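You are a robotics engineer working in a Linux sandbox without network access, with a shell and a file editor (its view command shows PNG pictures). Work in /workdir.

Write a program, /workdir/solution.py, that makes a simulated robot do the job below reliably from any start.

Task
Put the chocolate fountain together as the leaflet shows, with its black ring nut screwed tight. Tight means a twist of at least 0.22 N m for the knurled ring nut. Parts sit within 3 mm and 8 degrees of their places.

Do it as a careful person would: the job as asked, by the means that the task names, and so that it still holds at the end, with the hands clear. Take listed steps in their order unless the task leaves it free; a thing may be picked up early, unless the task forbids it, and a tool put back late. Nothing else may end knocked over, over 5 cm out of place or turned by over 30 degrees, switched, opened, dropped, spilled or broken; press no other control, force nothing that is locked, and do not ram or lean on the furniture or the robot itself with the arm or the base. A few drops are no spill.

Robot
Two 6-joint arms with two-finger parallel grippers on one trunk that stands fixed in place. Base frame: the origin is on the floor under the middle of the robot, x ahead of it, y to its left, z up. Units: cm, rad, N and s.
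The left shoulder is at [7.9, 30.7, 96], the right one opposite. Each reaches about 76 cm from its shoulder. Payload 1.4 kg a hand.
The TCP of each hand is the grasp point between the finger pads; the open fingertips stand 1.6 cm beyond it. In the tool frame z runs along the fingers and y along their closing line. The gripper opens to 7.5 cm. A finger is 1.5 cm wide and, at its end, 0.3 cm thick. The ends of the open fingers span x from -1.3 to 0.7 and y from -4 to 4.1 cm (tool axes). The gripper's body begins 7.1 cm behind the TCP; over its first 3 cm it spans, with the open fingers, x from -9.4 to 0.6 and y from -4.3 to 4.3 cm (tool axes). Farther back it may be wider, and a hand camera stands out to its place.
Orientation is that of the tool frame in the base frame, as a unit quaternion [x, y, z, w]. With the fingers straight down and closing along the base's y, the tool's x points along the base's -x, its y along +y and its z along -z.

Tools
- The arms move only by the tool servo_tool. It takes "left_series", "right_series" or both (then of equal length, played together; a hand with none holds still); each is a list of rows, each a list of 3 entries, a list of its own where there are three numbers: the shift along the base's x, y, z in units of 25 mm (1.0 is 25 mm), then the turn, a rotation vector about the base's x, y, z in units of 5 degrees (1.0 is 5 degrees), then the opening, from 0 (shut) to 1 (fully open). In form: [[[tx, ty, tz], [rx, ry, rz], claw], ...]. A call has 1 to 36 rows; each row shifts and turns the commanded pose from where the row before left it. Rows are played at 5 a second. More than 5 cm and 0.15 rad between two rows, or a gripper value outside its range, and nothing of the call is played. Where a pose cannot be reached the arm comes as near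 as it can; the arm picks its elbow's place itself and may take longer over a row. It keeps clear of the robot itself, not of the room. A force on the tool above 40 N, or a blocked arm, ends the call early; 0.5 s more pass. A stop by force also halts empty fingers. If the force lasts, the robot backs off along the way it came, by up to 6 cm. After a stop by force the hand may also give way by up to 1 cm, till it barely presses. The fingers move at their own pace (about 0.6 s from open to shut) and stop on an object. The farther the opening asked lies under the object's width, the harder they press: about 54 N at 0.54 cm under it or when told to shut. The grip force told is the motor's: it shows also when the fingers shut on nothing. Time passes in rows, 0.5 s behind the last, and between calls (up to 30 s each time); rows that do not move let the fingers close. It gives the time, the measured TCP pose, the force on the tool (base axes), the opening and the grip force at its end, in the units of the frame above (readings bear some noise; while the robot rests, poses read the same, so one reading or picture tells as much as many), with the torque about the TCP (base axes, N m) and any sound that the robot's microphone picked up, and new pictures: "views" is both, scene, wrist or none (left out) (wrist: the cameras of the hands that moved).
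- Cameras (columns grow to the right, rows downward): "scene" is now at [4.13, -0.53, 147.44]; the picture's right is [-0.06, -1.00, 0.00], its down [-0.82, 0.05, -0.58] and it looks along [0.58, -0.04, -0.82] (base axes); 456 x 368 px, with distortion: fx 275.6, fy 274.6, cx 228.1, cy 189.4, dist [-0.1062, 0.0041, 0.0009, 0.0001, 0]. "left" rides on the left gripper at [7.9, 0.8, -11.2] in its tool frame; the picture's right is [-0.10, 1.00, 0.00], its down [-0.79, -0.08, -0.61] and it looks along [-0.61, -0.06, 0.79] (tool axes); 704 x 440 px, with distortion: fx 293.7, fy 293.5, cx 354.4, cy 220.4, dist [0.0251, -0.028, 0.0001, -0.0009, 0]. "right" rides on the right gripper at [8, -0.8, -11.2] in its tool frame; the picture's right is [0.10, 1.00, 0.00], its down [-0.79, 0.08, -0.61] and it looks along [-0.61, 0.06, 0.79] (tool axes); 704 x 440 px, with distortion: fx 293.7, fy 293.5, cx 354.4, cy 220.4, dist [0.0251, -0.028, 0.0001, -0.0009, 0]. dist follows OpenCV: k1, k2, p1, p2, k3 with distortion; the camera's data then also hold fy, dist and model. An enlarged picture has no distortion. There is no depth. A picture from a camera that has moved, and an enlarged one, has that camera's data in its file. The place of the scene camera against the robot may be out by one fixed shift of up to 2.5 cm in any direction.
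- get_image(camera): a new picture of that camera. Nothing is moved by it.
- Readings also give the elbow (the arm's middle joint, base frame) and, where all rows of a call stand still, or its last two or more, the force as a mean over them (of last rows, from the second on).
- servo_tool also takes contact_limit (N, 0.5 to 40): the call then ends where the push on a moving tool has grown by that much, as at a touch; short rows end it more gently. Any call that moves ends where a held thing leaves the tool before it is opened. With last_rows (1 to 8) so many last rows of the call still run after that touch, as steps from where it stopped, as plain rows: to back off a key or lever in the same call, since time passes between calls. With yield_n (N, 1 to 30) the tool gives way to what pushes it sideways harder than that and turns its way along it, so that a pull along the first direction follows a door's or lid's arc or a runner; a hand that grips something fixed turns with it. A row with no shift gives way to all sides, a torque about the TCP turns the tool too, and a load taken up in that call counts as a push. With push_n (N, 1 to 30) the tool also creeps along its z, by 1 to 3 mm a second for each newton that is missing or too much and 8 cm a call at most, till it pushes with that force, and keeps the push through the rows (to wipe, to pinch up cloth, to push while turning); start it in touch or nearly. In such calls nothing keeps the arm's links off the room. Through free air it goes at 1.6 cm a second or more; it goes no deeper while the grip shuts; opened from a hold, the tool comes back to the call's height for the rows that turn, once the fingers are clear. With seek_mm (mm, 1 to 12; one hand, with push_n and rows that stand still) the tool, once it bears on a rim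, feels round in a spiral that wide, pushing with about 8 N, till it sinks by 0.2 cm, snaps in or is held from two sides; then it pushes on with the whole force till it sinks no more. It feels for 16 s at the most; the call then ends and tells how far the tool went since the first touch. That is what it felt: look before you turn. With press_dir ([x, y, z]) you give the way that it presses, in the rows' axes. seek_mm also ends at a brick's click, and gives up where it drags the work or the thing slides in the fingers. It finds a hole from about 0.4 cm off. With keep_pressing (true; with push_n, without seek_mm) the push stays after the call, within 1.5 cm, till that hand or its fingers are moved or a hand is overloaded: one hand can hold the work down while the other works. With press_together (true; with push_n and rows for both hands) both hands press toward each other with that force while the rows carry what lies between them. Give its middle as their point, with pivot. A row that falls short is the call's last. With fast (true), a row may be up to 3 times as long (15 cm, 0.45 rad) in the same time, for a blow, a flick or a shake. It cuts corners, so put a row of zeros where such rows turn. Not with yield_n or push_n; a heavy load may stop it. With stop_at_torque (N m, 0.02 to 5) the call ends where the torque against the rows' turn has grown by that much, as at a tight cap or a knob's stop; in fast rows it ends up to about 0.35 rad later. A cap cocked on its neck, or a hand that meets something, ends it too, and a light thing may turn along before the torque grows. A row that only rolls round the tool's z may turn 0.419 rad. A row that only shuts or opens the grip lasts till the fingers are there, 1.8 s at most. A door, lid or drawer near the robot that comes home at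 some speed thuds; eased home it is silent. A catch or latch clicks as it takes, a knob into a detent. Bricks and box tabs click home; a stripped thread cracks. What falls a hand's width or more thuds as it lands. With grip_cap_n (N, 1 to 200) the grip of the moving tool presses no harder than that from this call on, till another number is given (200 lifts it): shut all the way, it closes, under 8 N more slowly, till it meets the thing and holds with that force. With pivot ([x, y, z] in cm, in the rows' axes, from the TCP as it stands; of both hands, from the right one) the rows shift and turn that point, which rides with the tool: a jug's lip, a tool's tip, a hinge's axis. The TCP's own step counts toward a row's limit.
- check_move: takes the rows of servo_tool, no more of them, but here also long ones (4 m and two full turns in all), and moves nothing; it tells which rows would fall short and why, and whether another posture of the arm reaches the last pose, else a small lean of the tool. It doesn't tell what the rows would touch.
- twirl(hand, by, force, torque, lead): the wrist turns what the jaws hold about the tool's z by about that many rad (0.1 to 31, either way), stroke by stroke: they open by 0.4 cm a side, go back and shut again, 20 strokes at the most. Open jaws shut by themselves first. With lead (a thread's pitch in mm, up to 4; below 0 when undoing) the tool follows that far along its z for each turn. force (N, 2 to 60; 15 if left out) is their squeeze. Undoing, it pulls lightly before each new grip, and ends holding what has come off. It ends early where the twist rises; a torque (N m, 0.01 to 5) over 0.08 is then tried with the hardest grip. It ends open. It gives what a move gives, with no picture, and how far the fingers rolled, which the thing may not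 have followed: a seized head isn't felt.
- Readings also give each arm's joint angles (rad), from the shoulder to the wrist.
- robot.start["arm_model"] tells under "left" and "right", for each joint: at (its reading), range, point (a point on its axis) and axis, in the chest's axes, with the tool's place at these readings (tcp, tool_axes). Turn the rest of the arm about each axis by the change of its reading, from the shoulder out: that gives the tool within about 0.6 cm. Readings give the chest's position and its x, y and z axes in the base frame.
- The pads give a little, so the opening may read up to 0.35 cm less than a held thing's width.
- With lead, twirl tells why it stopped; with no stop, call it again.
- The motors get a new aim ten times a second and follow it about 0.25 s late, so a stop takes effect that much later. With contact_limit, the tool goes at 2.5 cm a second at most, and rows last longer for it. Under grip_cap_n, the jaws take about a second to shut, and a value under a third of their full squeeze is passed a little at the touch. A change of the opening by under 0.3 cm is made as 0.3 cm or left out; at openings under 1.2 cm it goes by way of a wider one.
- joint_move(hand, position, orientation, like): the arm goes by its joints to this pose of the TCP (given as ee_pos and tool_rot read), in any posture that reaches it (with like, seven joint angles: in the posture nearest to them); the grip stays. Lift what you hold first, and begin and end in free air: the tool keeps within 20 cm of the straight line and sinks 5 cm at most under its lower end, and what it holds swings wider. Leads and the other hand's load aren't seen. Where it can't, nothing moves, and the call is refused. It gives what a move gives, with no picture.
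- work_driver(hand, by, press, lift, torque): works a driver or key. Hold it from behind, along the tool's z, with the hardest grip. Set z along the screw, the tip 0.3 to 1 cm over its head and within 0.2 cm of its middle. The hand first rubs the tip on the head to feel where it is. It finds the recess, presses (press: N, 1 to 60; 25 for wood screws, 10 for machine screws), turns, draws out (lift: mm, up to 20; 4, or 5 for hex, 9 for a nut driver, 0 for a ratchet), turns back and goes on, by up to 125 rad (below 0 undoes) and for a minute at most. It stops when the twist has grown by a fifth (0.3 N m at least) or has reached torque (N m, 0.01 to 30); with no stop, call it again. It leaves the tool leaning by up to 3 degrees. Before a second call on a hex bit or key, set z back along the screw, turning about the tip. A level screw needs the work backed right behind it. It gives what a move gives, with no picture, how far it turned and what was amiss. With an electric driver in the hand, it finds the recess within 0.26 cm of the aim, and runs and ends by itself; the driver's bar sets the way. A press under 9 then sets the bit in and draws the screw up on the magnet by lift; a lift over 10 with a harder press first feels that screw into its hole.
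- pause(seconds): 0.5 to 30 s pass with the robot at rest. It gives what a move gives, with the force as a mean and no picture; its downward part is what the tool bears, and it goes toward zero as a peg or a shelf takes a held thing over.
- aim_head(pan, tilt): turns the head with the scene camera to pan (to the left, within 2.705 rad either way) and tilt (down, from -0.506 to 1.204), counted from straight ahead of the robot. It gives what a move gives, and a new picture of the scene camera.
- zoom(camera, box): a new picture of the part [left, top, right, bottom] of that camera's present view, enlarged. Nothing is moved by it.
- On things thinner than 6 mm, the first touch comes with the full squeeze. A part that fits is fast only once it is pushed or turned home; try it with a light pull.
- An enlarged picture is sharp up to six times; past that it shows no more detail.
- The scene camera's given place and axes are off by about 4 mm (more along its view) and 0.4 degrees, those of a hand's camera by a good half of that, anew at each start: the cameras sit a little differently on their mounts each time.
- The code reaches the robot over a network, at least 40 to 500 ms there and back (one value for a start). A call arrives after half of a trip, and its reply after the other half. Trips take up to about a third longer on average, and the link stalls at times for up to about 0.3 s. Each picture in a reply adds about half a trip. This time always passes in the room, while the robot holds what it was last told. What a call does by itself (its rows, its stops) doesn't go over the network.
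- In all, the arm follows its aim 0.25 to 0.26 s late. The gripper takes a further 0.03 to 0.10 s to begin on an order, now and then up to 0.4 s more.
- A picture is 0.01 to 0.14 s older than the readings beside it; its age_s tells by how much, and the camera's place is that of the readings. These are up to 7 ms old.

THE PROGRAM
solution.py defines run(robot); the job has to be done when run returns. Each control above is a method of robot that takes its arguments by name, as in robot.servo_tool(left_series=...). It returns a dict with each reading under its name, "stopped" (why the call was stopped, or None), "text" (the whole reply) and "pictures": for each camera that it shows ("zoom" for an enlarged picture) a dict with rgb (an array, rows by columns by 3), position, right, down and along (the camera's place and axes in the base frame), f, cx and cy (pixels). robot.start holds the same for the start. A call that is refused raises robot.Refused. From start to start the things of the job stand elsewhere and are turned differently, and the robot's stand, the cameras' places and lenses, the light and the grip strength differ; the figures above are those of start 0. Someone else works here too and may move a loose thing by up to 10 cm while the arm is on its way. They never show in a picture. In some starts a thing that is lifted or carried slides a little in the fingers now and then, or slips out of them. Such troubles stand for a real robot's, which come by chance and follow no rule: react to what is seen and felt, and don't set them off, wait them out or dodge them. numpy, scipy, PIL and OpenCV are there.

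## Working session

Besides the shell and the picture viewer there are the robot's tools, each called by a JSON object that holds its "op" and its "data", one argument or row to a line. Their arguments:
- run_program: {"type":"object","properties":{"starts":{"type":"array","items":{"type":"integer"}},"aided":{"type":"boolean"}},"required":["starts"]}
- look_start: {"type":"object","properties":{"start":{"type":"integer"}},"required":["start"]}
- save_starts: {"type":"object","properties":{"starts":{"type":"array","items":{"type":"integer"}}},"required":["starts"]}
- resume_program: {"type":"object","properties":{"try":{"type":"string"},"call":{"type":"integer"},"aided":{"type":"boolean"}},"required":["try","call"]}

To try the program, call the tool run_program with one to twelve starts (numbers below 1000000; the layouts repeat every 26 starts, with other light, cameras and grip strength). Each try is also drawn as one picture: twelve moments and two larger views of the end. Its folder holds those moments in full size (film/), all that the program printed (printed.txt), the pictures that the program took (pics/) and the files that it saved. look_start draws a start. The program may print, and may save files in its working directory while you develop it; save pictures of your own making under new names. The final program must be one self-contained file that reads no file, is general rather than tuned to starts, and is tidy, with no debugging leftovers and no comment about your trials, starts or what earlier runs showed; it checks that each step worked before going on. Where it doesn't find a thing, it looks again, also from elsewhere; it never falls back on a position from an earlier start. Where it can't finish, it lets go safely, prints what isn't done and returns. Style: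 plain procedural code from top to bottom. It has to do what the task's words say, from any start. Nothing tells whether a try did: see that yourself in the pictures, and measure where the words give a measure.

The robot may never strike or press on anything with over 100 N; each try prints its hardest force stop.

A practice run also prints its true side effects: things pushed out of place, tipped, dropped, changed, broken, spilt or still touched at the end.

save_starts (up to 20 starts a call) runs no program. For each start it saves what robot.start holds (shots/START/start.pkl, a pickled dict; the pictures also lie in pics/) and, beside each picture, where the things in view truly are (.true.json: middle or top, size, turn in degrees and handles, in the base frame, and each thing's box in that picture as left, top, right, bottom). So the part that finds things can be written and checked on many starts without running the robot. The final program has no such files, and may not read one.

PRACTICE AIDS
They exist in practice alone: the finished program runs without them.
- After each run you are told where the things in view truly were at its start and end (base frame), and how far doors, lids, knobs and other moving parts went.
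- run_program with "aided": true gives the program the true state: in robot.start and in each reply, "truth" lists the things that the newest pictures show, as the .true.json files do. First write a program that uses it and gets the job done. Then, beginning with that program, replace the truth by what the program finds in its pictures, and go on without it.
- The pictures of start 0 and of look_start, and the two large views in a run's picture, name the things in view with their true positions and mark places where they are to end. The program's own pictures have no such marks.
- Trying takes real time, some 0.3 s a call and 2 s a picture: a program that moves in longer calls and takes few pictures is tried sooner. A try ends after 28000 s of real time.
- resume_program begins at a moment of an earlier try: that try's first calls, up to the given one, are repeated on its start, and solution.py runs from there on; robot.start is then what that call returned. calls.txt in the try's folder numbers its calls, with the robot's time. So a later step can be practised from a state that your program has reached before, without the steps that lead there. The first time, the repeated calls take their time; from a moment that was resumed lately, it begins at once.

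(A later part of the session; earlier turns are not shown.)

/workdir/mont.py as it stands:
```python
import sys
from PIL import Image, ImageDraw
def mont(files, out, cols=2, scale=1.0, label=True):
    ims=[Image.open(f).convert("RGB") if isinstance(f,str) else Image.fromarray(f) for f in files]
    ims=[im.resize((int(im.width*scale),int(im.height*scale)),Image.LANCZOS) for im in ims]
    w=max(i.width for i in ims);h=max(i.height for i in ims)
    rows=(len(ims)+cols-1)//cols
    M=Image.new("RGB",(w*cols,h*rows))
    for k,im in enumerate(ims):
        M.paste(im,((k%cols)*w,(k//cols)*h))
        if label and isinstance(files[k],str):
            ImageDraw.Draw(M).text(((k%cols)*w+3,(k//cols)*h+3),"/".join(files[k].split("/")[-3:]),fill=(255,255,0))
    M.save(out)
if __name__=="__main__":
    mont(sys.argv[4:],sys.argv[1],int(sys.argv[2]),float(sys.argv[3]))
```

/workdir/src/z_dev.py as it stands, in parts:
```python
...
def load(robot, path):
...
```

{"op": "run_program", "data": {
  "starts": [10,28,32,33,9,31,34,35],
  "aided": true
}}

```text
start 10: the program ran to its end; ended at 994 s after 695 calls; force stops 0; side effects: none; picture: runs/029_start10/film.png
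truly, at the start (base frame, cm): fountain base middle [50.9, 17.5, 78.3], turned -14.0 degrees; fountain basin middle [55.0, 54.4, 76.7], turned -175.0 degrees; fountain auger middle [51.7, -18.2, 82.8], turned -90.0 degrees; fountain column middle [72.2, -20.7, 82.1], turned -91.0 degrees; large fountain tier middle [64.6, -2.4, 76.9], turned 47.0 degrees; medium fountain tier middle [38.9, -6.2, 77.1], turned -91.0 degrees; small fountain tier middle [35.5, -19.1, 77.1], turned 93.0 degrees; fountain crown middle [40.4, 43.6, 76.6], turned -144.0 degrees; knurled ring nut middle [57.2, 37.5, 75.8], turned 82.0 degrees; green peg board middle [50.2, -10.7, 75.3], turned -90.0 degrees; green draining board middle [51.2, 47.0, 74.5], turned -85.0 degrees
truly, at the end (base frame, cm): fountain base middle [50.9, 17.5, 78.3], turned -14.0 degrees; fountain basin middle [51.0, 17.7, 81.9], turned 143.0 degrees; fountain auger middle [50.9, 17.7, 88.0], turned -14.0 degrees; fountain column middle [80.5, -21.1, 75.9], turned -84.0 degrees; large fountain tier middle [64.6, -2.4, 76.9], turned 47.0 degrees; medium fountain tier middle [38.9, -6.2, 77.1], turned -91.0 degrees; small fountain tier middle [35.5, -19.1, 77.1], turned 93.0 degrees; fountain crown middle [40.4, 43.6, 76.6], turned -144.0 degrees; knurled ring nut middle [50.9, 17.8, 81.4], turned 53.0 degrees
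column: the right arm cannot reach there
  724 TROUBLE 
column: the column cannot be set down as it is held
  733 TROUBLE 
column: no hand can bring the column to its seat
  766 TROUBLE 
column: no hand can bring the column to its seat
  766 TROUBLE 
column: no hand can bring the column to its seat
  766 TROUBLE 
column: no hand can bring the column to its seat
  766 TROUBLE 
column: no hand can bring the column to its seat
  766 TROUBLE 
column: the fingers missed the column
  987 TROUBLE 
Stopped, giving up on the column. Not done: mount (column), mount (large tier), mount (medium tier), mount (small tier), mount (crown), inspect (crown)
sim 994 s, looks 197

start 28: the program ran to its end; ended at 978 s after 608 calls; force stops 0; side effects: none; picture: runs/029_start28/film.png
truly, at the start (base frame, cm): fountain base middle [49.0, 10.1, 78.3], turned -61.0 degrees; fountain basin middle [59.9, 36.3, 76.7], turned 28.0 degrees; fountain auger middle [56.8, -29.0, 82.8], turned -94.0 degrees; fountain column middle [70.3, -24.3, 83.1], turned -175.0 degrees; large fountain tier middle [66.7, -12.5, 77.1], turned -94.0 degrees; medium fountain tier middle [46.2, -9.8, 77.1], turned 85.0 degrees; small fountain tier middle [39.3, -28.4, 76.9], turned 146.0 degrees; fountain crown middle [40.7, 44.9, 76.6], turned -126.0 degrees; knurled ring nut middle [43.4, 33.1, 75.8], turned 77.0 degrees; green peg board middle [55.8, -21.4, 75.3], turned -94.0 degrees; green draining board middle [56.3, 39.7, 74.5], turned -79.0 degrees
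truly, at the end (base frame, cm): fountain base middle [49.1, 10.1, 78.3], turned -61.0 degrees; fountain basin middle [49.4, 10.2, 81.9], turned -3.0 degrees; fountain auger middle [49.3, 10.3, 88.0], turned -57.0 degrees; fountain column middle [49.3, 10.3, 88.3], turned -144.0 degrees; large fountain tier middle [49.3, 10.2, 86.5], turned -77.0 degrees; medium fountain tier middle [49.3, 10.2, 89.7], turned 103.0 degrees; small fountain tier middle [49.4, 10.3, 92.9], turned -155.0 degrees; fountain crown middle [49.4, 10.3, 96.6], turned -173.0 degrees; knurled ring nut middle [49.3, 10.3, 81.4], turned 42.0 degrees
  976 FINAL basin -0.02 nut 0.00 auger 0.05 colum 0.01 large -0.05 mediu -0.05 small -0.03 crown 0.02
The fountain is together and its nut is tight.
sim 976 s, looks 166

start 32: the program ran to its end; ended at 993 s after 597 calls; force stops 0; side effects: none; picture: runs/029_start32/film.png
truly, at the start (base frame, cm): fountain base middle [40.2, -1.5, 78.3], turned -61.0 degrees; fountain basin middle [51.2, 32.5, 76.7], turned 137.0 degrees; fountain auger middle [47.6, -35.0, 82.8], turned -90.0 degrees; fountain column middle [74.2, -27.6, 82.1], turned 49.0 degrees; large fountain tier middle [62.0, -14.2, 76.7], turned 90.0 degrees; medium fountain tier middle [46.6, -19.3, 77.1], turned -173.0 degrees; small fountain tier middle [40.3, -31.1, 77.1], turned 87.0 degrees; fountain crown middle [33.3, 32.5, 76.6], turned -161.0 degrees; knurled ring nut middle [32.5, 16.8, 75.4], turned -30.0 degrees; green peg board middle [46.1, -27.5, 75.3], turned -90.0 degrees; green draining board middle [46.5, 30.2, 74.5], turned -87.0 degrees
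truly, at the end (base frame, cm): fountain base middle [40.3, -1.5, 78.3], turned -62.0 degrees; fountain basin middle [40.6, -1.4, 81.9], turned 95.0 degrees; fountain auger middle [40.5, -1.4, 88.0], turned -6.0 degrees; fountain column middle [40.5, -1.4, 88.3], turned 88.0 degrees; large fountain tier middle [40.6, -1.4, 86.5], turned 79.0 degrees; medium fountain tier middle [40.6, -1.3, 89.7], turned -149.0 degrees; small fountain tier middle [40.6, -1.3, 92.9], turned 161.0 degrees; fountain crown middle [40.6, -1.4, 96.6], turned 106.0 degrees; knurled ring nut middle [40.5, -1.4, 81.4], turned -57.0 degrees
  991 FINAL basin 0.00 nut -0.01 auger -0.01 colum -0.02 large 0.03 mediu -0.01 small 0.00 crown 0.03
The fountain is together and its nut is tight.
sim 991 s, looks 156

start 33: the program ran to its end; ended at 1170 s after 618 calls; force stops 0; side effects: none; picture: runs/029_start33/film.png
truly, at the start (base frame, cm): fountain base middle [50.3, 20.3, 78.3], turned -14.0 degrees; fountain basin middle [59.5, 47.0, 76.7], turned -169.0 degrees; fountain auger middle [56.1, -13.1, 82.8], turned -87.0 degrees; fountain column middle [64.6, -12.7, 83.1], turned -87.0 degrees; large fountain tier middle [66.2, -0.9, 77.1], turned -150.0 degrees; medium fountain tier middle [40.1, 2.3, 77.0], turned -119.0 degrees; small fountain tier middle [41.1, -11.1, 77.1], turned 101.0 degrees; fountain crown middle [39.7, 61.5, 76.1], turned 50.0 degrees; knurled ring nut middle [41.2, 40.1, 75.8], turned -50.0 degrees; green draining board middle [54.1, 48.6, 74.5], turned -83.0 degrees; green peg board middle [54.3, -5.7, 75.3], turned -87.0 degrees
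truly, at the end (base frame, cm): fountain base middle [50.0, 21.9, 78.3], turned -32.0 degrees; fountain basin middle [50.2, 22.1, 81.9], turned 133.0 degrees; fountain auger middle [50.1, 22.2, 88.0], turned -32.0 degrees; fountain column middle [50.1, 22.1, 88.3], turned -37.0 degrees; large fountain tier middle [50.2, 22.1, 86.5], turned -133.0 degrees; medium fountain tier middle [50.2, 22.2, 89.7], turned -57.0 degrees; small fountain tier middle [50.2, 22.1, 92.9], turned 140.0 degrees; fountain crown middle [50.1, 22.1, 96.6], turned -15.0 degrees; knurled ring nut middle [50.1, 22.2, 81.4], turned -100.0 degrees
 1167 FINAL basin -0.01 nut -0.01 auger 0.00 colum -0.01 large -0.01 mediu -0.03 small -0.04 crown -0.01
The fountain is together and its nut is tight.
sim 1167 s, looks 158

start 9: the program ran to its end; ended at 1047 s after 689 calls; force stops 0; side effects: none; picture: runs/029_start9/film.png
truly, at the start (base frame, cm): fountain base middle [43.7, 11.8, 78.3], turned 37.0 degrees; fountain basin middle [46.6, 37.7, 76.7], turned -96.0 degrees; fountain auger middle [42.6, -25.0, 82.8], turned -90.0 degrees; fountain column middle [61.6, -18.0, 82.1], turned 99.0 degrees; large fountain tier middle [49.1, -8.4, 77.1], turned -14.0 degrees; medium fountain tier middle [34.3, -12.9, 77.1], turned 8.0 degrees; small fountain tier middle [27.1, -31.7, 76.7], turned 91.0 degrees; fountain crown middle [32.5, 50.8, 76.6], turned -52.0 degrees; knurled ring nut middle [25.0, 33.6, 75.5], turned -36.0 degrees; green peg board middle [41.1, -17.5, 75.3], turned -90.0 degrees; green draining board middle [41.8, 38.2, 74.5], turned -96.0 degrees; leaflet middle [71.3, 12.6, 87.3], turned -88.0 degrees
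truly, at the end (base frame, cm): fountain base middle [43.6, 11.9, 78.3], turned 35.0 degrees; fountain basin middle [43.5, 12.1, 81.9], turned -134.0 degrees; fountain auger middle [43.4, 12.1, 88.0], turned -25.0 degrees; fountain column middle [43.5, 12.2, 88.3], turned 135.0 degrees; large fountain tier middle [43.5, 12.2, 86.5], turned -9.0 degrees; medium fountain tier middle [43.5, 12.2, 89.7], turned 38.0 degrees; small fountain tier middle [43.5, 12.1, 92.9], turned 143.0 degrees; fountain crown middle [43.5, 12.1, 96.6], turned -137.0 degrees; knurled ring nut middle [43.5, 12.2, 81.4], turned 14.0 degrees; green draining board middle [41.8, 38.2, 74.5], turned -96.0 degrees
small tier: the left arm was stopped: stopped in row 9 (left hand): the held thing left the tool; the commanded pose is now the measured one
  866 TROUBLE 
 1045 FINAL basin 0.00 nut 0.01 auger 0.02 colum 0.00 large -0.00 mediu -0.01 small -0.01 crown 0.01
The fountain is together and its nut is tight.
sim 1045 s, looks 187

start 31: the program ran to its end; ended at 1024 s after 668 calls; force stops 0; side effects: none; picture: runs/029_start31/film.png
truly, at the start (base frame, cm): fountain base middle [36.4, 16.0, 78.3], turned 84.0 degrees; fountain basin middle [46.9, 46.3, 76.7], turned -11.0 degrees; fountain auger middle [42.6, -20.0, 82.8], turned -90.0 degrees; fountain column middle [59.0, -7.0, 82.1], turned 106.0 degrees; large fountain tier middle [48.6, -7.5, 77.1], turned -90.0 degrees; medium fountain tier middle [28.9, 0.7, 76.8], turned 78.0 degrees; small fountain tier middle [33.5, -23.2, 77.1], turned -78.0 degrees; fountain crown middle [24.8, 49.8, 76.2], turned 84.0 degrees; knurled ring nut middle [27.4, 36.2, 75.7], turned -172.0 degrees; green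 peg board middle [41.1, -12.5, 75.3], turned -90.0 degrees; green draining board middle [42.2, 42.7, 74.5], turned -84.0 degrees
truly, at the end (base frame, cm): fountain base middle [36.4, 16.1, 78.3], turned 84.0 degrees; fountain basin middle [36.0, 16.1, 81.9], turned -53.0 degrees; fountain auger middle [36.0, 16.1, 88.0], turned -40.0 degrees; fountain column middle [36.1, 16.1, 88.3], turned 141.0 degrees; large fountain tier middle [36.1, 16.2, 86.5], turned -53.0 degrees; medium fountain tier middle [36.1, 16.2, 89.7], turned 62.0 degrees; small fountain tier middle [36.1, 16.2, 92.9], turned -38.0 degrees; fountain crown middle [36.1, 16.1, 96.6], turned 165.0 degrees; knurled ring nut middle [36.1, 16.1, 81.4], turned 155.0 degrees; green draining board middle [42.2, 42.7, 74.5], turned -84.0 degrees
large tier: the right camera does not find the large tier
  635 TROUBLE 
 1023 FINAL basin -0.03 nut 0.01 auger 0.01 colum -0.02 large 0.04 mediu -0.02 small 0.03 crown 0.05
The fountain is together and its nut is tight.
sim 1023 s, looks 175

start 34: the program ran to its end; ended at 1164 s after 621 calls; force stops 0; side effects: none; picture: runs/029_start34/film.png
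truly, at the start (base frame, cm): fountain base middle [48.8, 6.4, 78.3], turned 88.0 degrees; fountain basin middle [53.3, 42.3, 76.7], turned -160.0 degrees; fountain auger middle [44.9, -28.9, 82.8], turned -88.0 degrees; fountain column middle [58.1, -29.0, 83.1], turned -109.0 degrees; large fountain tier middle [59.2, -10.2, 76.7], turned -94.0 degrees; medium fountain tier middle [31.4, -9.7, 76.9], turned -88.0 degrees; small fountain tier middle [37.0, -32.5, 77.1], turned -163.0 degrees; fountain crown middle [34.2, 44.4, 76.2], turned 160.0 degrees; knurled ring nut middle [30.3, 28.8, 75.6], turned 89.0 degrees; green peg board middle [43.1, -21.5, 75.3], turned -88.0 degrees; green draining board middle [47.9, 32.0, 74.5], turned -107.0 degrees
truly, at the end (base frame, cm): fountain base middle [48.7, 6.5, 78.3], turned 88.0 degrees; fountain basin middle [48.5, 6.4, 81.9], turned 152.0 degrees; fountain auger middle [48.4, 6.5, 88.0], turned -32.0 degrees; fountain column middle [48.5, 6.5, 88.3], turned -57.0 degrees; large fountain tier middle [48.5, 6.5, 86.5], turned -74.0 degrees; medium fountain tier middle [48.5, 6.5, 89.7], turned -130.0 degrees; small fountain tier middle [48.5, 6.5, 92.9], turned -163.0 degrees; fountain crown middle [48.4, 6.5, 96.6], turned 35.0 degrees; knurled ring nut middle [48.4, 6.5, 81.4], turned 11.0 degrees
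 1161 FINAL basin -0.03 nut -0.00 auger 0.03 colum -0.01 large -0.03 mediu -0.02 small -0.03 crown 0.01
The fountain is together and its nut is tight.
sim 1161 s, looks 160

start 35: the program ran to its end; ended at 1073 s after 651 calls; force stops 0; side effects: none; picture: runs/029_start35/film.png
truly, at the start (base frame, cm): fountain base middle [43.7, 11.8, 78.3], turned 37.0 degrees; fountain basin middle [46.6, 37.7, 76.7], turned -96.0 degrees; fountain auger middle [42.6, -25.0, 82.8], turned -90.0 degrees; fountain column middle [61.6, -18.0, 82.1], turned 99.0 degrees; large fountain tier middle [49.1, -8.4, 77.1], turned -14.0 degrees; medium fountain tier middle [34.3, -12.9, 77.1], turned 8.0 degrees; small fountain tier middle [27.1, -31.7, 76.7], turned 91.0 degrees; fountain crown middle [32.5, 50.8, 76.6], turned -52.0 degrees; knurled ring nut middle [25.0, 33.6, 75.5], turned -36.0 degrees; green peg board middle [41.1, -17.5, 75.3], turned -90.0 degrees; green draining board middle [41.8, 38.2, 74.5], turned -96.0 degrees; leaflet middle [71.3, 12.6, 87.3], turned -88.0 degrees
truly, at the end (base frame, cm): fountain base middle [43.7, 11.8, 78.3], turned 37.0 degrees; fountain basin middle [43.6, 12.0, 81.9], turned -138.0 degrees; fountain auger middle [43.5, 12.1, 88.0], turned -27.0 degrees; fountain column middle [43.5, 12.1, 88.3], turned 114.0 degrees; large fountain tier middle [43.5, 12.1, 86.5], turned -12.0 degrees; medium fountain tier middle [43.4, 12.1, 89.7], turned 50.0 degrees; small fountain tier middle [43.4, 12.1, 92.9], turned 147.0 degrees; fountain crown middle [43.4, 12.1, 96.6], turned -151.0 degrees; knurled ring nut middle [43.5, 12.1, 81.4], turned 15.0 degrees; green draining board middle [41.8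, 38.2, 74.5], turned -96.0 degrees
 1071 FINAL basin -0.02 nut 0.04 auger 0.02 colum -0.02 large -0.04 mediu -0.06 small -0.04 crown 0.00
The fountain is together and its nut is tight.
sim 1071 s, looks 176
```

```bash
cd /workdir; awk '/TAKE column/{p=1} p' runs/029_start10/log.txt | grep -v "^           \(basin\|base\|nut\)" | cut -c1-125 | sed -n 1,125p
```

```text
  569 TAKE column right tilt 1.35 heading 0.15 [ 73.6 -20.   75.3]
  569 travel right height 94 short -2.0 ends 6.0 6.0
  577 look 97 r: colum s0.55 n244 odd1.8 d1.24 0.6deg 
  577 travel right height 89 short 0.0 ends 6.0 3.8
  580 look 98 r: colum s0.50 n228 odd1.8 d0.54 1.1deg 
  584 look 99 r: colum s0.42 n236 odd0.0 d0.98 0.4deg REJECTED
  584 look 100 r: colum s0.44 n222 odd1.4 d1.06 0.8deg 
  589 grip 3.41 51.9
  590 look 101 r: colum s0.39 n183 odd0.0 d0.13 0.6deg REJECTED
  590 look 102 r: colum s0.39 n169 odd0.0 d0.14 0.7deg REJECTED
  590 look 103 r: colum s0.39 n183 odd1.2 d0.13 0.6deg 
  590 in hand [0.03 0.07 0.06] [-0.5 -0.1  0. ]
  590 carry merit 1.85 heading 0.82
  590 travel right height 103 short 0.4 ends -1.6 4.2
  599 look 104 r: colum s0.30 n184 odd0.0 d0.17 0.3deg REJECTED
  599 look 105 r: colum s0.32 n168 odd0.0 d0.18 0.3deg REJECTED
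  599 look 106 r: colum s0.29 n189 odd0.0 d0.14 0.3deg REJECTED
  599 look 107 r: colum s0.31 n173 odd0.7 d0.04 0.3deg 
  599 in hand [-0.02  0.    0.01] [-0.1 -0.1  0. ]
  599 look 108 s: auger s0.34 n125 odd0.7 d0.05 0.3deg 
           colum s0.42 n30 odd2.3 d1.17 1.2deg 
  599 look 109 r: colum s0.26 n192 odd0.0 d0.19 0.8deg REJECTED
  599 off [ 0.23 -0.56 19.32]
  607    step [0.13, 0.11, 18.21] 0.6deg [1.62, 1.82, -0.3]
  608    step [0.03, 0.04, 17.74] 0.3deg [2.58, 2.42, 0.09]
  609    step [-0.0, 0.04, 17.48] 0.1deg [-0.48, -0.88, -1.31]
  610    step [-0.02, -0.05, 17.12] 0.1deg [2.23, 2.74, 0.16]
  611    step [-0.11, -0.07, 16.72] 0.3deg [2.01, 1.84, 0.16]
  611 look 110 s: auger s0.34 n128 odd0.9 d0.04 0.1deg 
           colum s0.50 n24 odd1.9 d0.33 0.3deg 
  611 look 111 r: colum s0.30 n184 odd1.2 d0.20 0.2deg 
  611 off [-0.09 -0.03 17.03]
  613    step [-0.03, 0.01, 16.86] 0.3deg [-0.33, -0.19, -0.55]
  615    step [0.02, 0.04, 16.65] 0.6deg [2.15, 2.07, 0.37]
  616    step [0.05, 0.05, 16.43] 0.5deg [0.97, 0.67, 0.34]
  617    step [0.04, -0.0, 16.23] 0.2deg [0.8, 0.73, 0.3]
  618    step [0.0, -0.1, 15.77] 0.0deg [1.09, 1.42, -0.24]
  619    step [0.02, 0.01, 15.46] 0.2deg [-0.02, 0.24, 0.6]
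  620    step [-0.04, 0.03, 14.99] 0.1deg [-0.02, -0.21, -0.55]
  622    step [-0.07, -0.08, 14.59] 0.3deg [0.62, 0.57, 0.08]
  623    step [0.01, 0.05, 14.35] 0.2deg [0.71, 0.91, 0.64]
  624    step [-0.05, -0.06, 13.77] 0.2deg [0.08, -0.34, -0.11]
  625    step [0.01, -0.01, 12.99] 0.1deg [0.7, 0.38, 0.33]
  626    step [-0.08, -0.09, 12.19] 0.1deg [0.83, 0.79, 0.46]
  628    step [-0.09, -0.06, 11.37] 0.2deg [-0.8, -1.08, -0.08]
  629    step [0.22, 0.24, 11.22] 0.8deg [-0.01, 0.32, 1.03]
  634    stepwiggle [0.26, 0.22, 10.01] 0.2deg [2.81, 2.84, -0.91]
  635 pressed 0.65 at 11.22 sank [1.43, 1.17, -0.97]
  636    step [0.16, 0.11, 9.48] 0.4deg [2.54, 1.85, -0.15]
  637    step [0.12, 0.12, 9.04] 0.8deg [1.15, 1.07, -0.27]
  638    step [0.17, 0.1, 8.82] 1.0deg [0.57, -0.07, 0.23]
  643    stepwiggle [0.19, 0.14, 8.22] 0.3deg [3.61, 3.66, -0.61]
  644 pressed 1.21 at 8.82 sank [0.56, 0.11, -2.68]
  645    step [0.18, 0.09, 8.12] 0.4deg [1.98, 1.63, -0.34]
  646    step [0.16, 0.1, 7.78] 0.8deg [2.2, 1.37, 0.83]
  651    stepwiggle [0.17, 0.03, 7.28] 0.4deg [3.24, 2.94, -0.58]
  652 pressed 1.13 at 7.78 sank [0.91, 0.37, -2.72]
  654    step [0.13, -0.02, 7.28] 0.3deg [2.11, 1.8, -0.46]
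  655    step [0.14, 0.04, 7.12] 0.7deg [2.07, 1.35, 0.15]
  660    stepwiggle [0.18, 0.11, 6.76] 0.7deg [3.61, 3.34, -0.43]
  661 pressed 1.41 at 7.12  [1.85, 1.12, -2.89]
  664 look 112 r: colum s0.29 n188 odd0.0 d0.58 2.2deg REJECTED
  664 look 113 r: colum s0.34 n166 odd0.0 d0.40 0.9deg REJECTED
  664 look 114 r: colum s0.29 n189 odd0.0 d0.56 2.2deg REJECTED
  664 look 115 r: colum s0.31 n171 odd0.9 d0.71 2.4deg 
  664 look 116 s: auger s0.36 n134 odd0.8 d0.02 0.0deg 
           colum s0.37 n26 odd3.1 d0.65 0.8deg 
  664 look 117 r: colum s0.31 n185 odd1.1 d0.35 0.2deg 
  664 off [ 0.14 -0.03 16.51]
  664 look 118 s: auger s0.36 n130 odd0.7 d0.03 0.0deg 
           colum s0.37 n26 odd1.1 d0.06 0.2deg 
  664 look 119 r: colum s0.31 n185 odd0.8 d0.26 0.1deg 
  664 off [ 0.13 -0.06 16.5 ]
  669    step [0.07, -0.1, 16.18] 0.4deg [2.93, 3.04, 0.65]
  671    step [-0.16, -0.04, 15.64] 0.3deg [2.47, 2.41, -0.2]
  672    step [-0.04, 0.05, 15.6] 0.4deg [2.64, 2.88, 0.17]
  673    step [-0.08, 0.07, 15.22] 0.4deg [1.66, 2.12, -0.26]
  674    step [-0.06, 0.0, 14.91] 0.1deg [1.05, 0.71, -0.23]
  675    step [-0.05, 0.07, 14.67] 0.3deg [0.95, 0.72, 0.35]
  676    step [-0.01, 0.0, 14.42] 0.2deg [1.11, 1.46, 0.09]
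  678    step [0.05, 0.16, 14.41] 0.7deg [-0.89, -0.71, -0.26]
  682    stepwiggle [0.02, 0.12, 13.43] 0.4deg [2.9, 2.95, 0.15]
  684 pressed 0.70 at 14.41 sank [1.31, 1.12, -0.79]
  685    step [-0.04, -0.05, 12.71] 0.5deg [2.08, 2.09, -0.13]
  686    step [-0.02, -0.04, 11.85] 0.1deg [2.46, 1.98, -0.02]
  687    step [0.01, 0.03, 11.43] 0.3deg [0.82, 0.65, -0.22]
  688    step [0.02, 0.03, 10.97] 0.7deg [1.65, 1.49, -0.02]
  693    stepwiggle [0.28, 0.31, 10.82] 1.0deg [2.58, 2.58, 0.23]
  694 pressed 0.72 at 10.97  [-0.5, -1.33, -1.72]
  697 look 120 r: colum s0.27 n191 odd0.0 d0.22 0.1deg REJECTED
  697 look 121 r: colum s0.21 n179 odd0.0 d0.49 7.4deg REJECTED
  697 look 122 r: colum s0.27 n189 odd0.0 d0.21 0.1deg REJECTED
  697 look 123 r: colum s0.18 n176 odd0.0 d0.17 5.9deg REJECTED
  697 look 124 s: colum s0.53 n47 odd1.0 d0.46 1.1deg 
  697 look 125 s: auger s0.35 n137 odd0.8 d0.01 0.2deg 
           colum s0.57 n28 odd0.6 d0.07 0.3deg 
  697 look 126 r: colum s0.27 n180 odd0.0 d0.18 1.4deg REJECTED
  697 off [ 0.06  0.12 17.8 ]
  703    step [-0.08, -0.08, 17.36] 0.3deg [2.12, 2.16, 0.39]
  704    step [0.01, 0.01, 17.1] 0.2deg [1.46, 1.46, 0.0]
  705    step [0.05, 0.04, 16.72] 0.2deg [2.64, 2.61, 0.42]
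  705 look 127 s: auger s0.36 n130 odd0.5 d0.01 0.0deg 
           colum s0.59 n29 odd0.7 d0.10 0.2deg 
  705 look 128 r: colum s0.27 n180 odd0.0 d0.12 1.0deg REJECTED
  705 off [-1.000e-02  7.000e-02  1.667e+01]
  708    step [-0.09, -0.08, 16.06] 0.2deg [0.56, 1.06, -0.88]
  709    step [-0.03, -0.02, 15.85] 0.1deg [0.62, 0.66, 0.01]
  710    step [-0.04, -0.05, 15.51] 0.0deg [0.21, 0.18, -0.94]
  711    step [0.01, -0.01, 15.34] 0.3deg [1.23, 1.63, 0.65]
  712    step [0.01, 0.08, 15.11] 0.5deg [1.22, 1.6, -0.31]
  714    step [-0.03, 0.0, 14.87] 0.3deg [1.01, 1.15, -0.15]
  715    step [0.02, -0.02, 14.69] 0.3deg [-0.1, 0.63, -0.19]
  716    step [0.13, 0.15, 14.68] 0.9deg [-1.86, -1.72, -0.6]
  721    stepwiggle [0.44, 0.41, 14.68] 1.3deg [2.73, 3.0, 1.03]
  722 pressed 0.77 at 14.68  [-0.87, -1.69, -2.24]
  724 look 129 r: colum s0.26 n185 odd0.0 d0.10 0.3deg REJECTED
  724 look 130 r: colum s0.22 n170 odd0.0 d0.28 1.6deg REJECTED
  724 look 131 r: colum s0.27 n184 odd0.0 d0.13 0.3deg REJECTED
  724 look 132 r: colum s0.25 n167 odd0.0 d0.18 1.1deg REJECTED
  724 look 133 s: colum s0.39 n69 odd5.9 d5.53 17.5deg 
  724 look 134 s: auger s0.34 n142 odd0.7 d0.02 0.1deg 
           colum s0.28 n45 odd0.0 d0.38 0.0deg REJECTED
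  724 look 135 r: colum s0.13 n183 odd0.0 d0.67 1.3deg REJECTED
  724 off [ 3.83  4.5  16.87]
  724 TROUBLE 
```

```bash
cd /workdir; d=runs/029_start10/dbg; python mont.py tmp/m.jpg 3 0.9 $d/100.jpg $d/103.jpg $d/107.jpg $d/108.jpg $d/110.jpg $d/111.jpg
```

```text
(no output)
```

View /workdir/tmp/m.jpg

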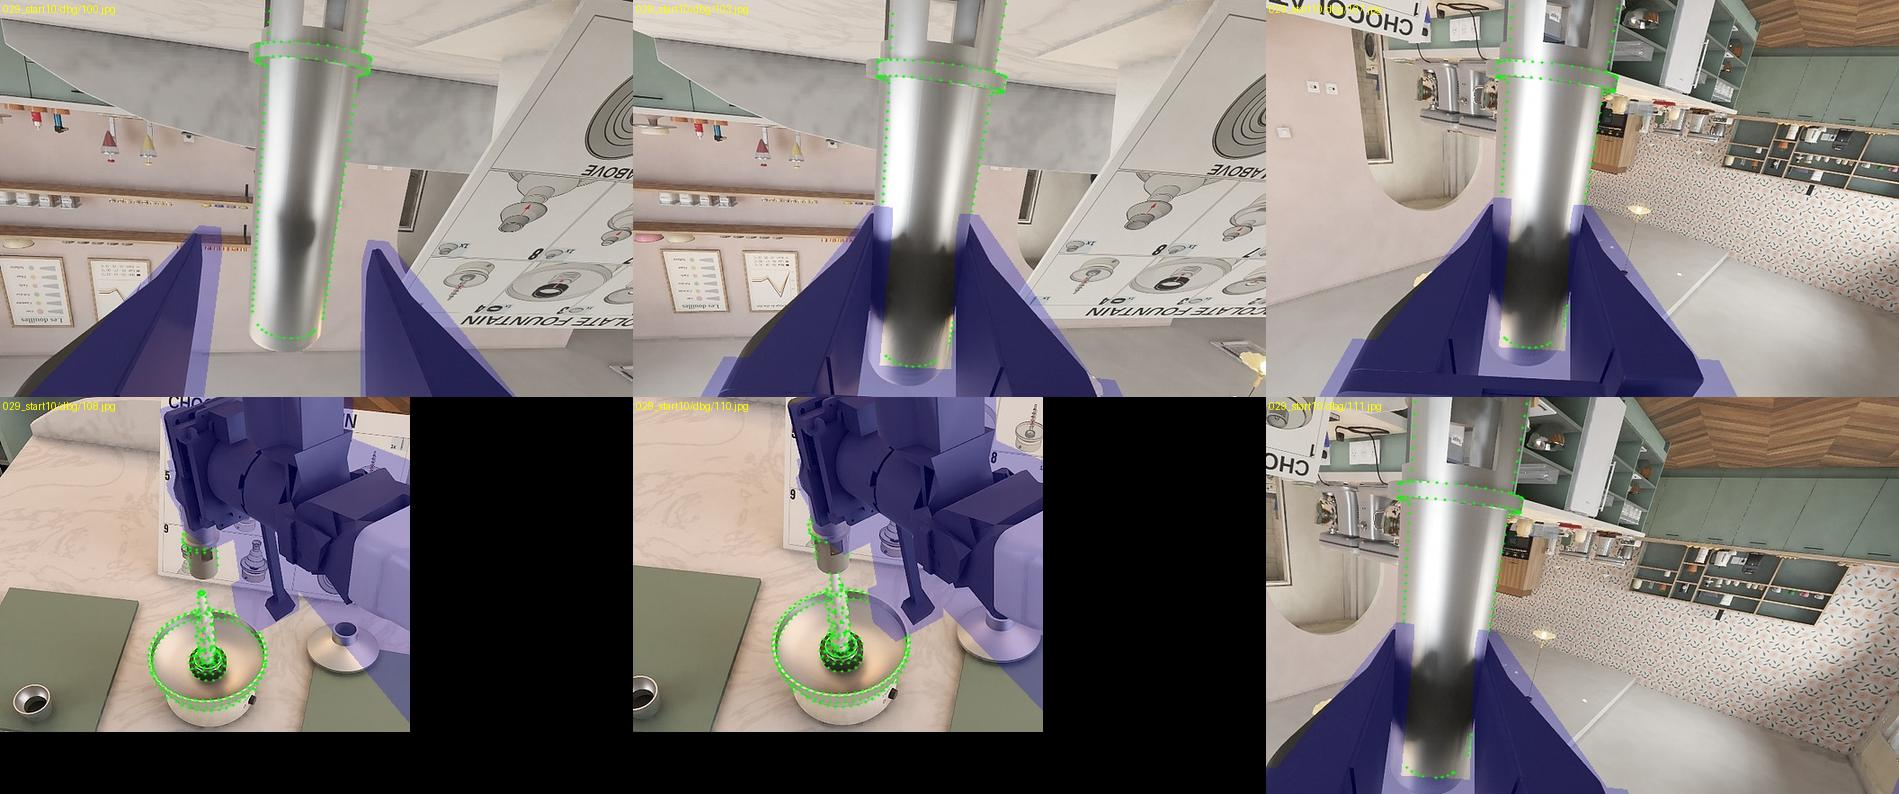

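```bash
cd /workdir; cat > q3.py <<'E'
import pickle,numpy as np,cv2
import matplotlib; matplotlib.use("Agg"); import matplotlib.pyplot as plt
fig,ax=plt.subplots(2,3,figsize=(18,8))
for j,(k,row) in enumerate((("100",150),("103",160),("107",150))):
    d=pickle.load(open("runs/029_start10/dbg/%s.pkl"%k,"rb")); im=cv2.imdecode(d["rgb"],1)
    ax[0,j].imshow(im[20:260,220:460],interpolation="nearest"); ax[0,j].axhline(row-20,lw=.5)
    p=16*np.sqrt(im[row-3:row+4,220:460].astype(float)+8).mean(0)
    for c in range(3): ax[1,j].plot(p[:,c],"rgb"[c])
plt.tight_layout(); plt.savefig("tmp/m.png",dpi=90)
E
python q3.py
```

```text
Traceback (most recent call last):
  File "/workdir/q3.py", line 2, in <module>
    import matplotlib; matplotlib.use("Agg"); import matplotlib.pyplot as plt
    ^^^^^^^^^^^^^^^^^
ModuleNotFoundError: No module named 'matplotlib'
```

View /workdir/tmp/m.png

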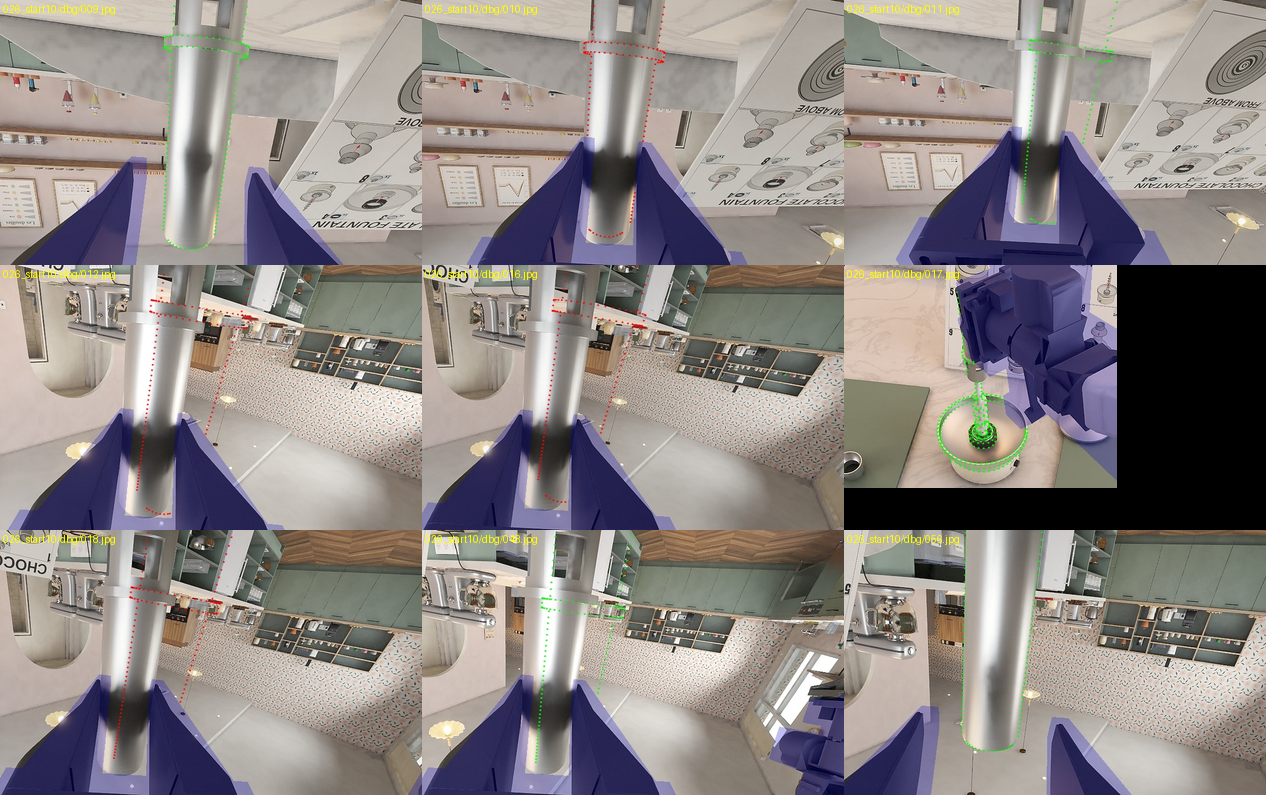

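```bash
cd /workdir; cat > q3.py <<'E'
import pickle,numpy as np,cv2
cols=[]
for j,(k,row) in enumerate((("100",150),("103",160),("107",150))):
    d=pickle.load(open("runs/029_start10/dbg/%s.pkl"%k,"rb")); im=cv2.imdecode(d["rgb"],1)
    top=cv2.resize(im[row-110:row+30,240:420,::-1],None,fx=3,fy=3,interpolation=cv2.INTER_NEAREST)
    p=16*np.sqrt(im[row-3:row+4,240:420].astype(float)+8).mean(0)
    g=np.full((360,540,3),255,np.uint8)
    for c in range(3): cv2.polylines(g,[np.int32(np.c_[np.arange(180)*3+1,360-(p[:,c]-150)*3])],False,[(0,0,255),(0,160,0),(255,0,0)][c])
    cols.append(np.vstack([top,g]))
cv2.imwrite("tmp/m.png",np.hstack(cols))
E
python q3.py
```

```text
(no output)
```

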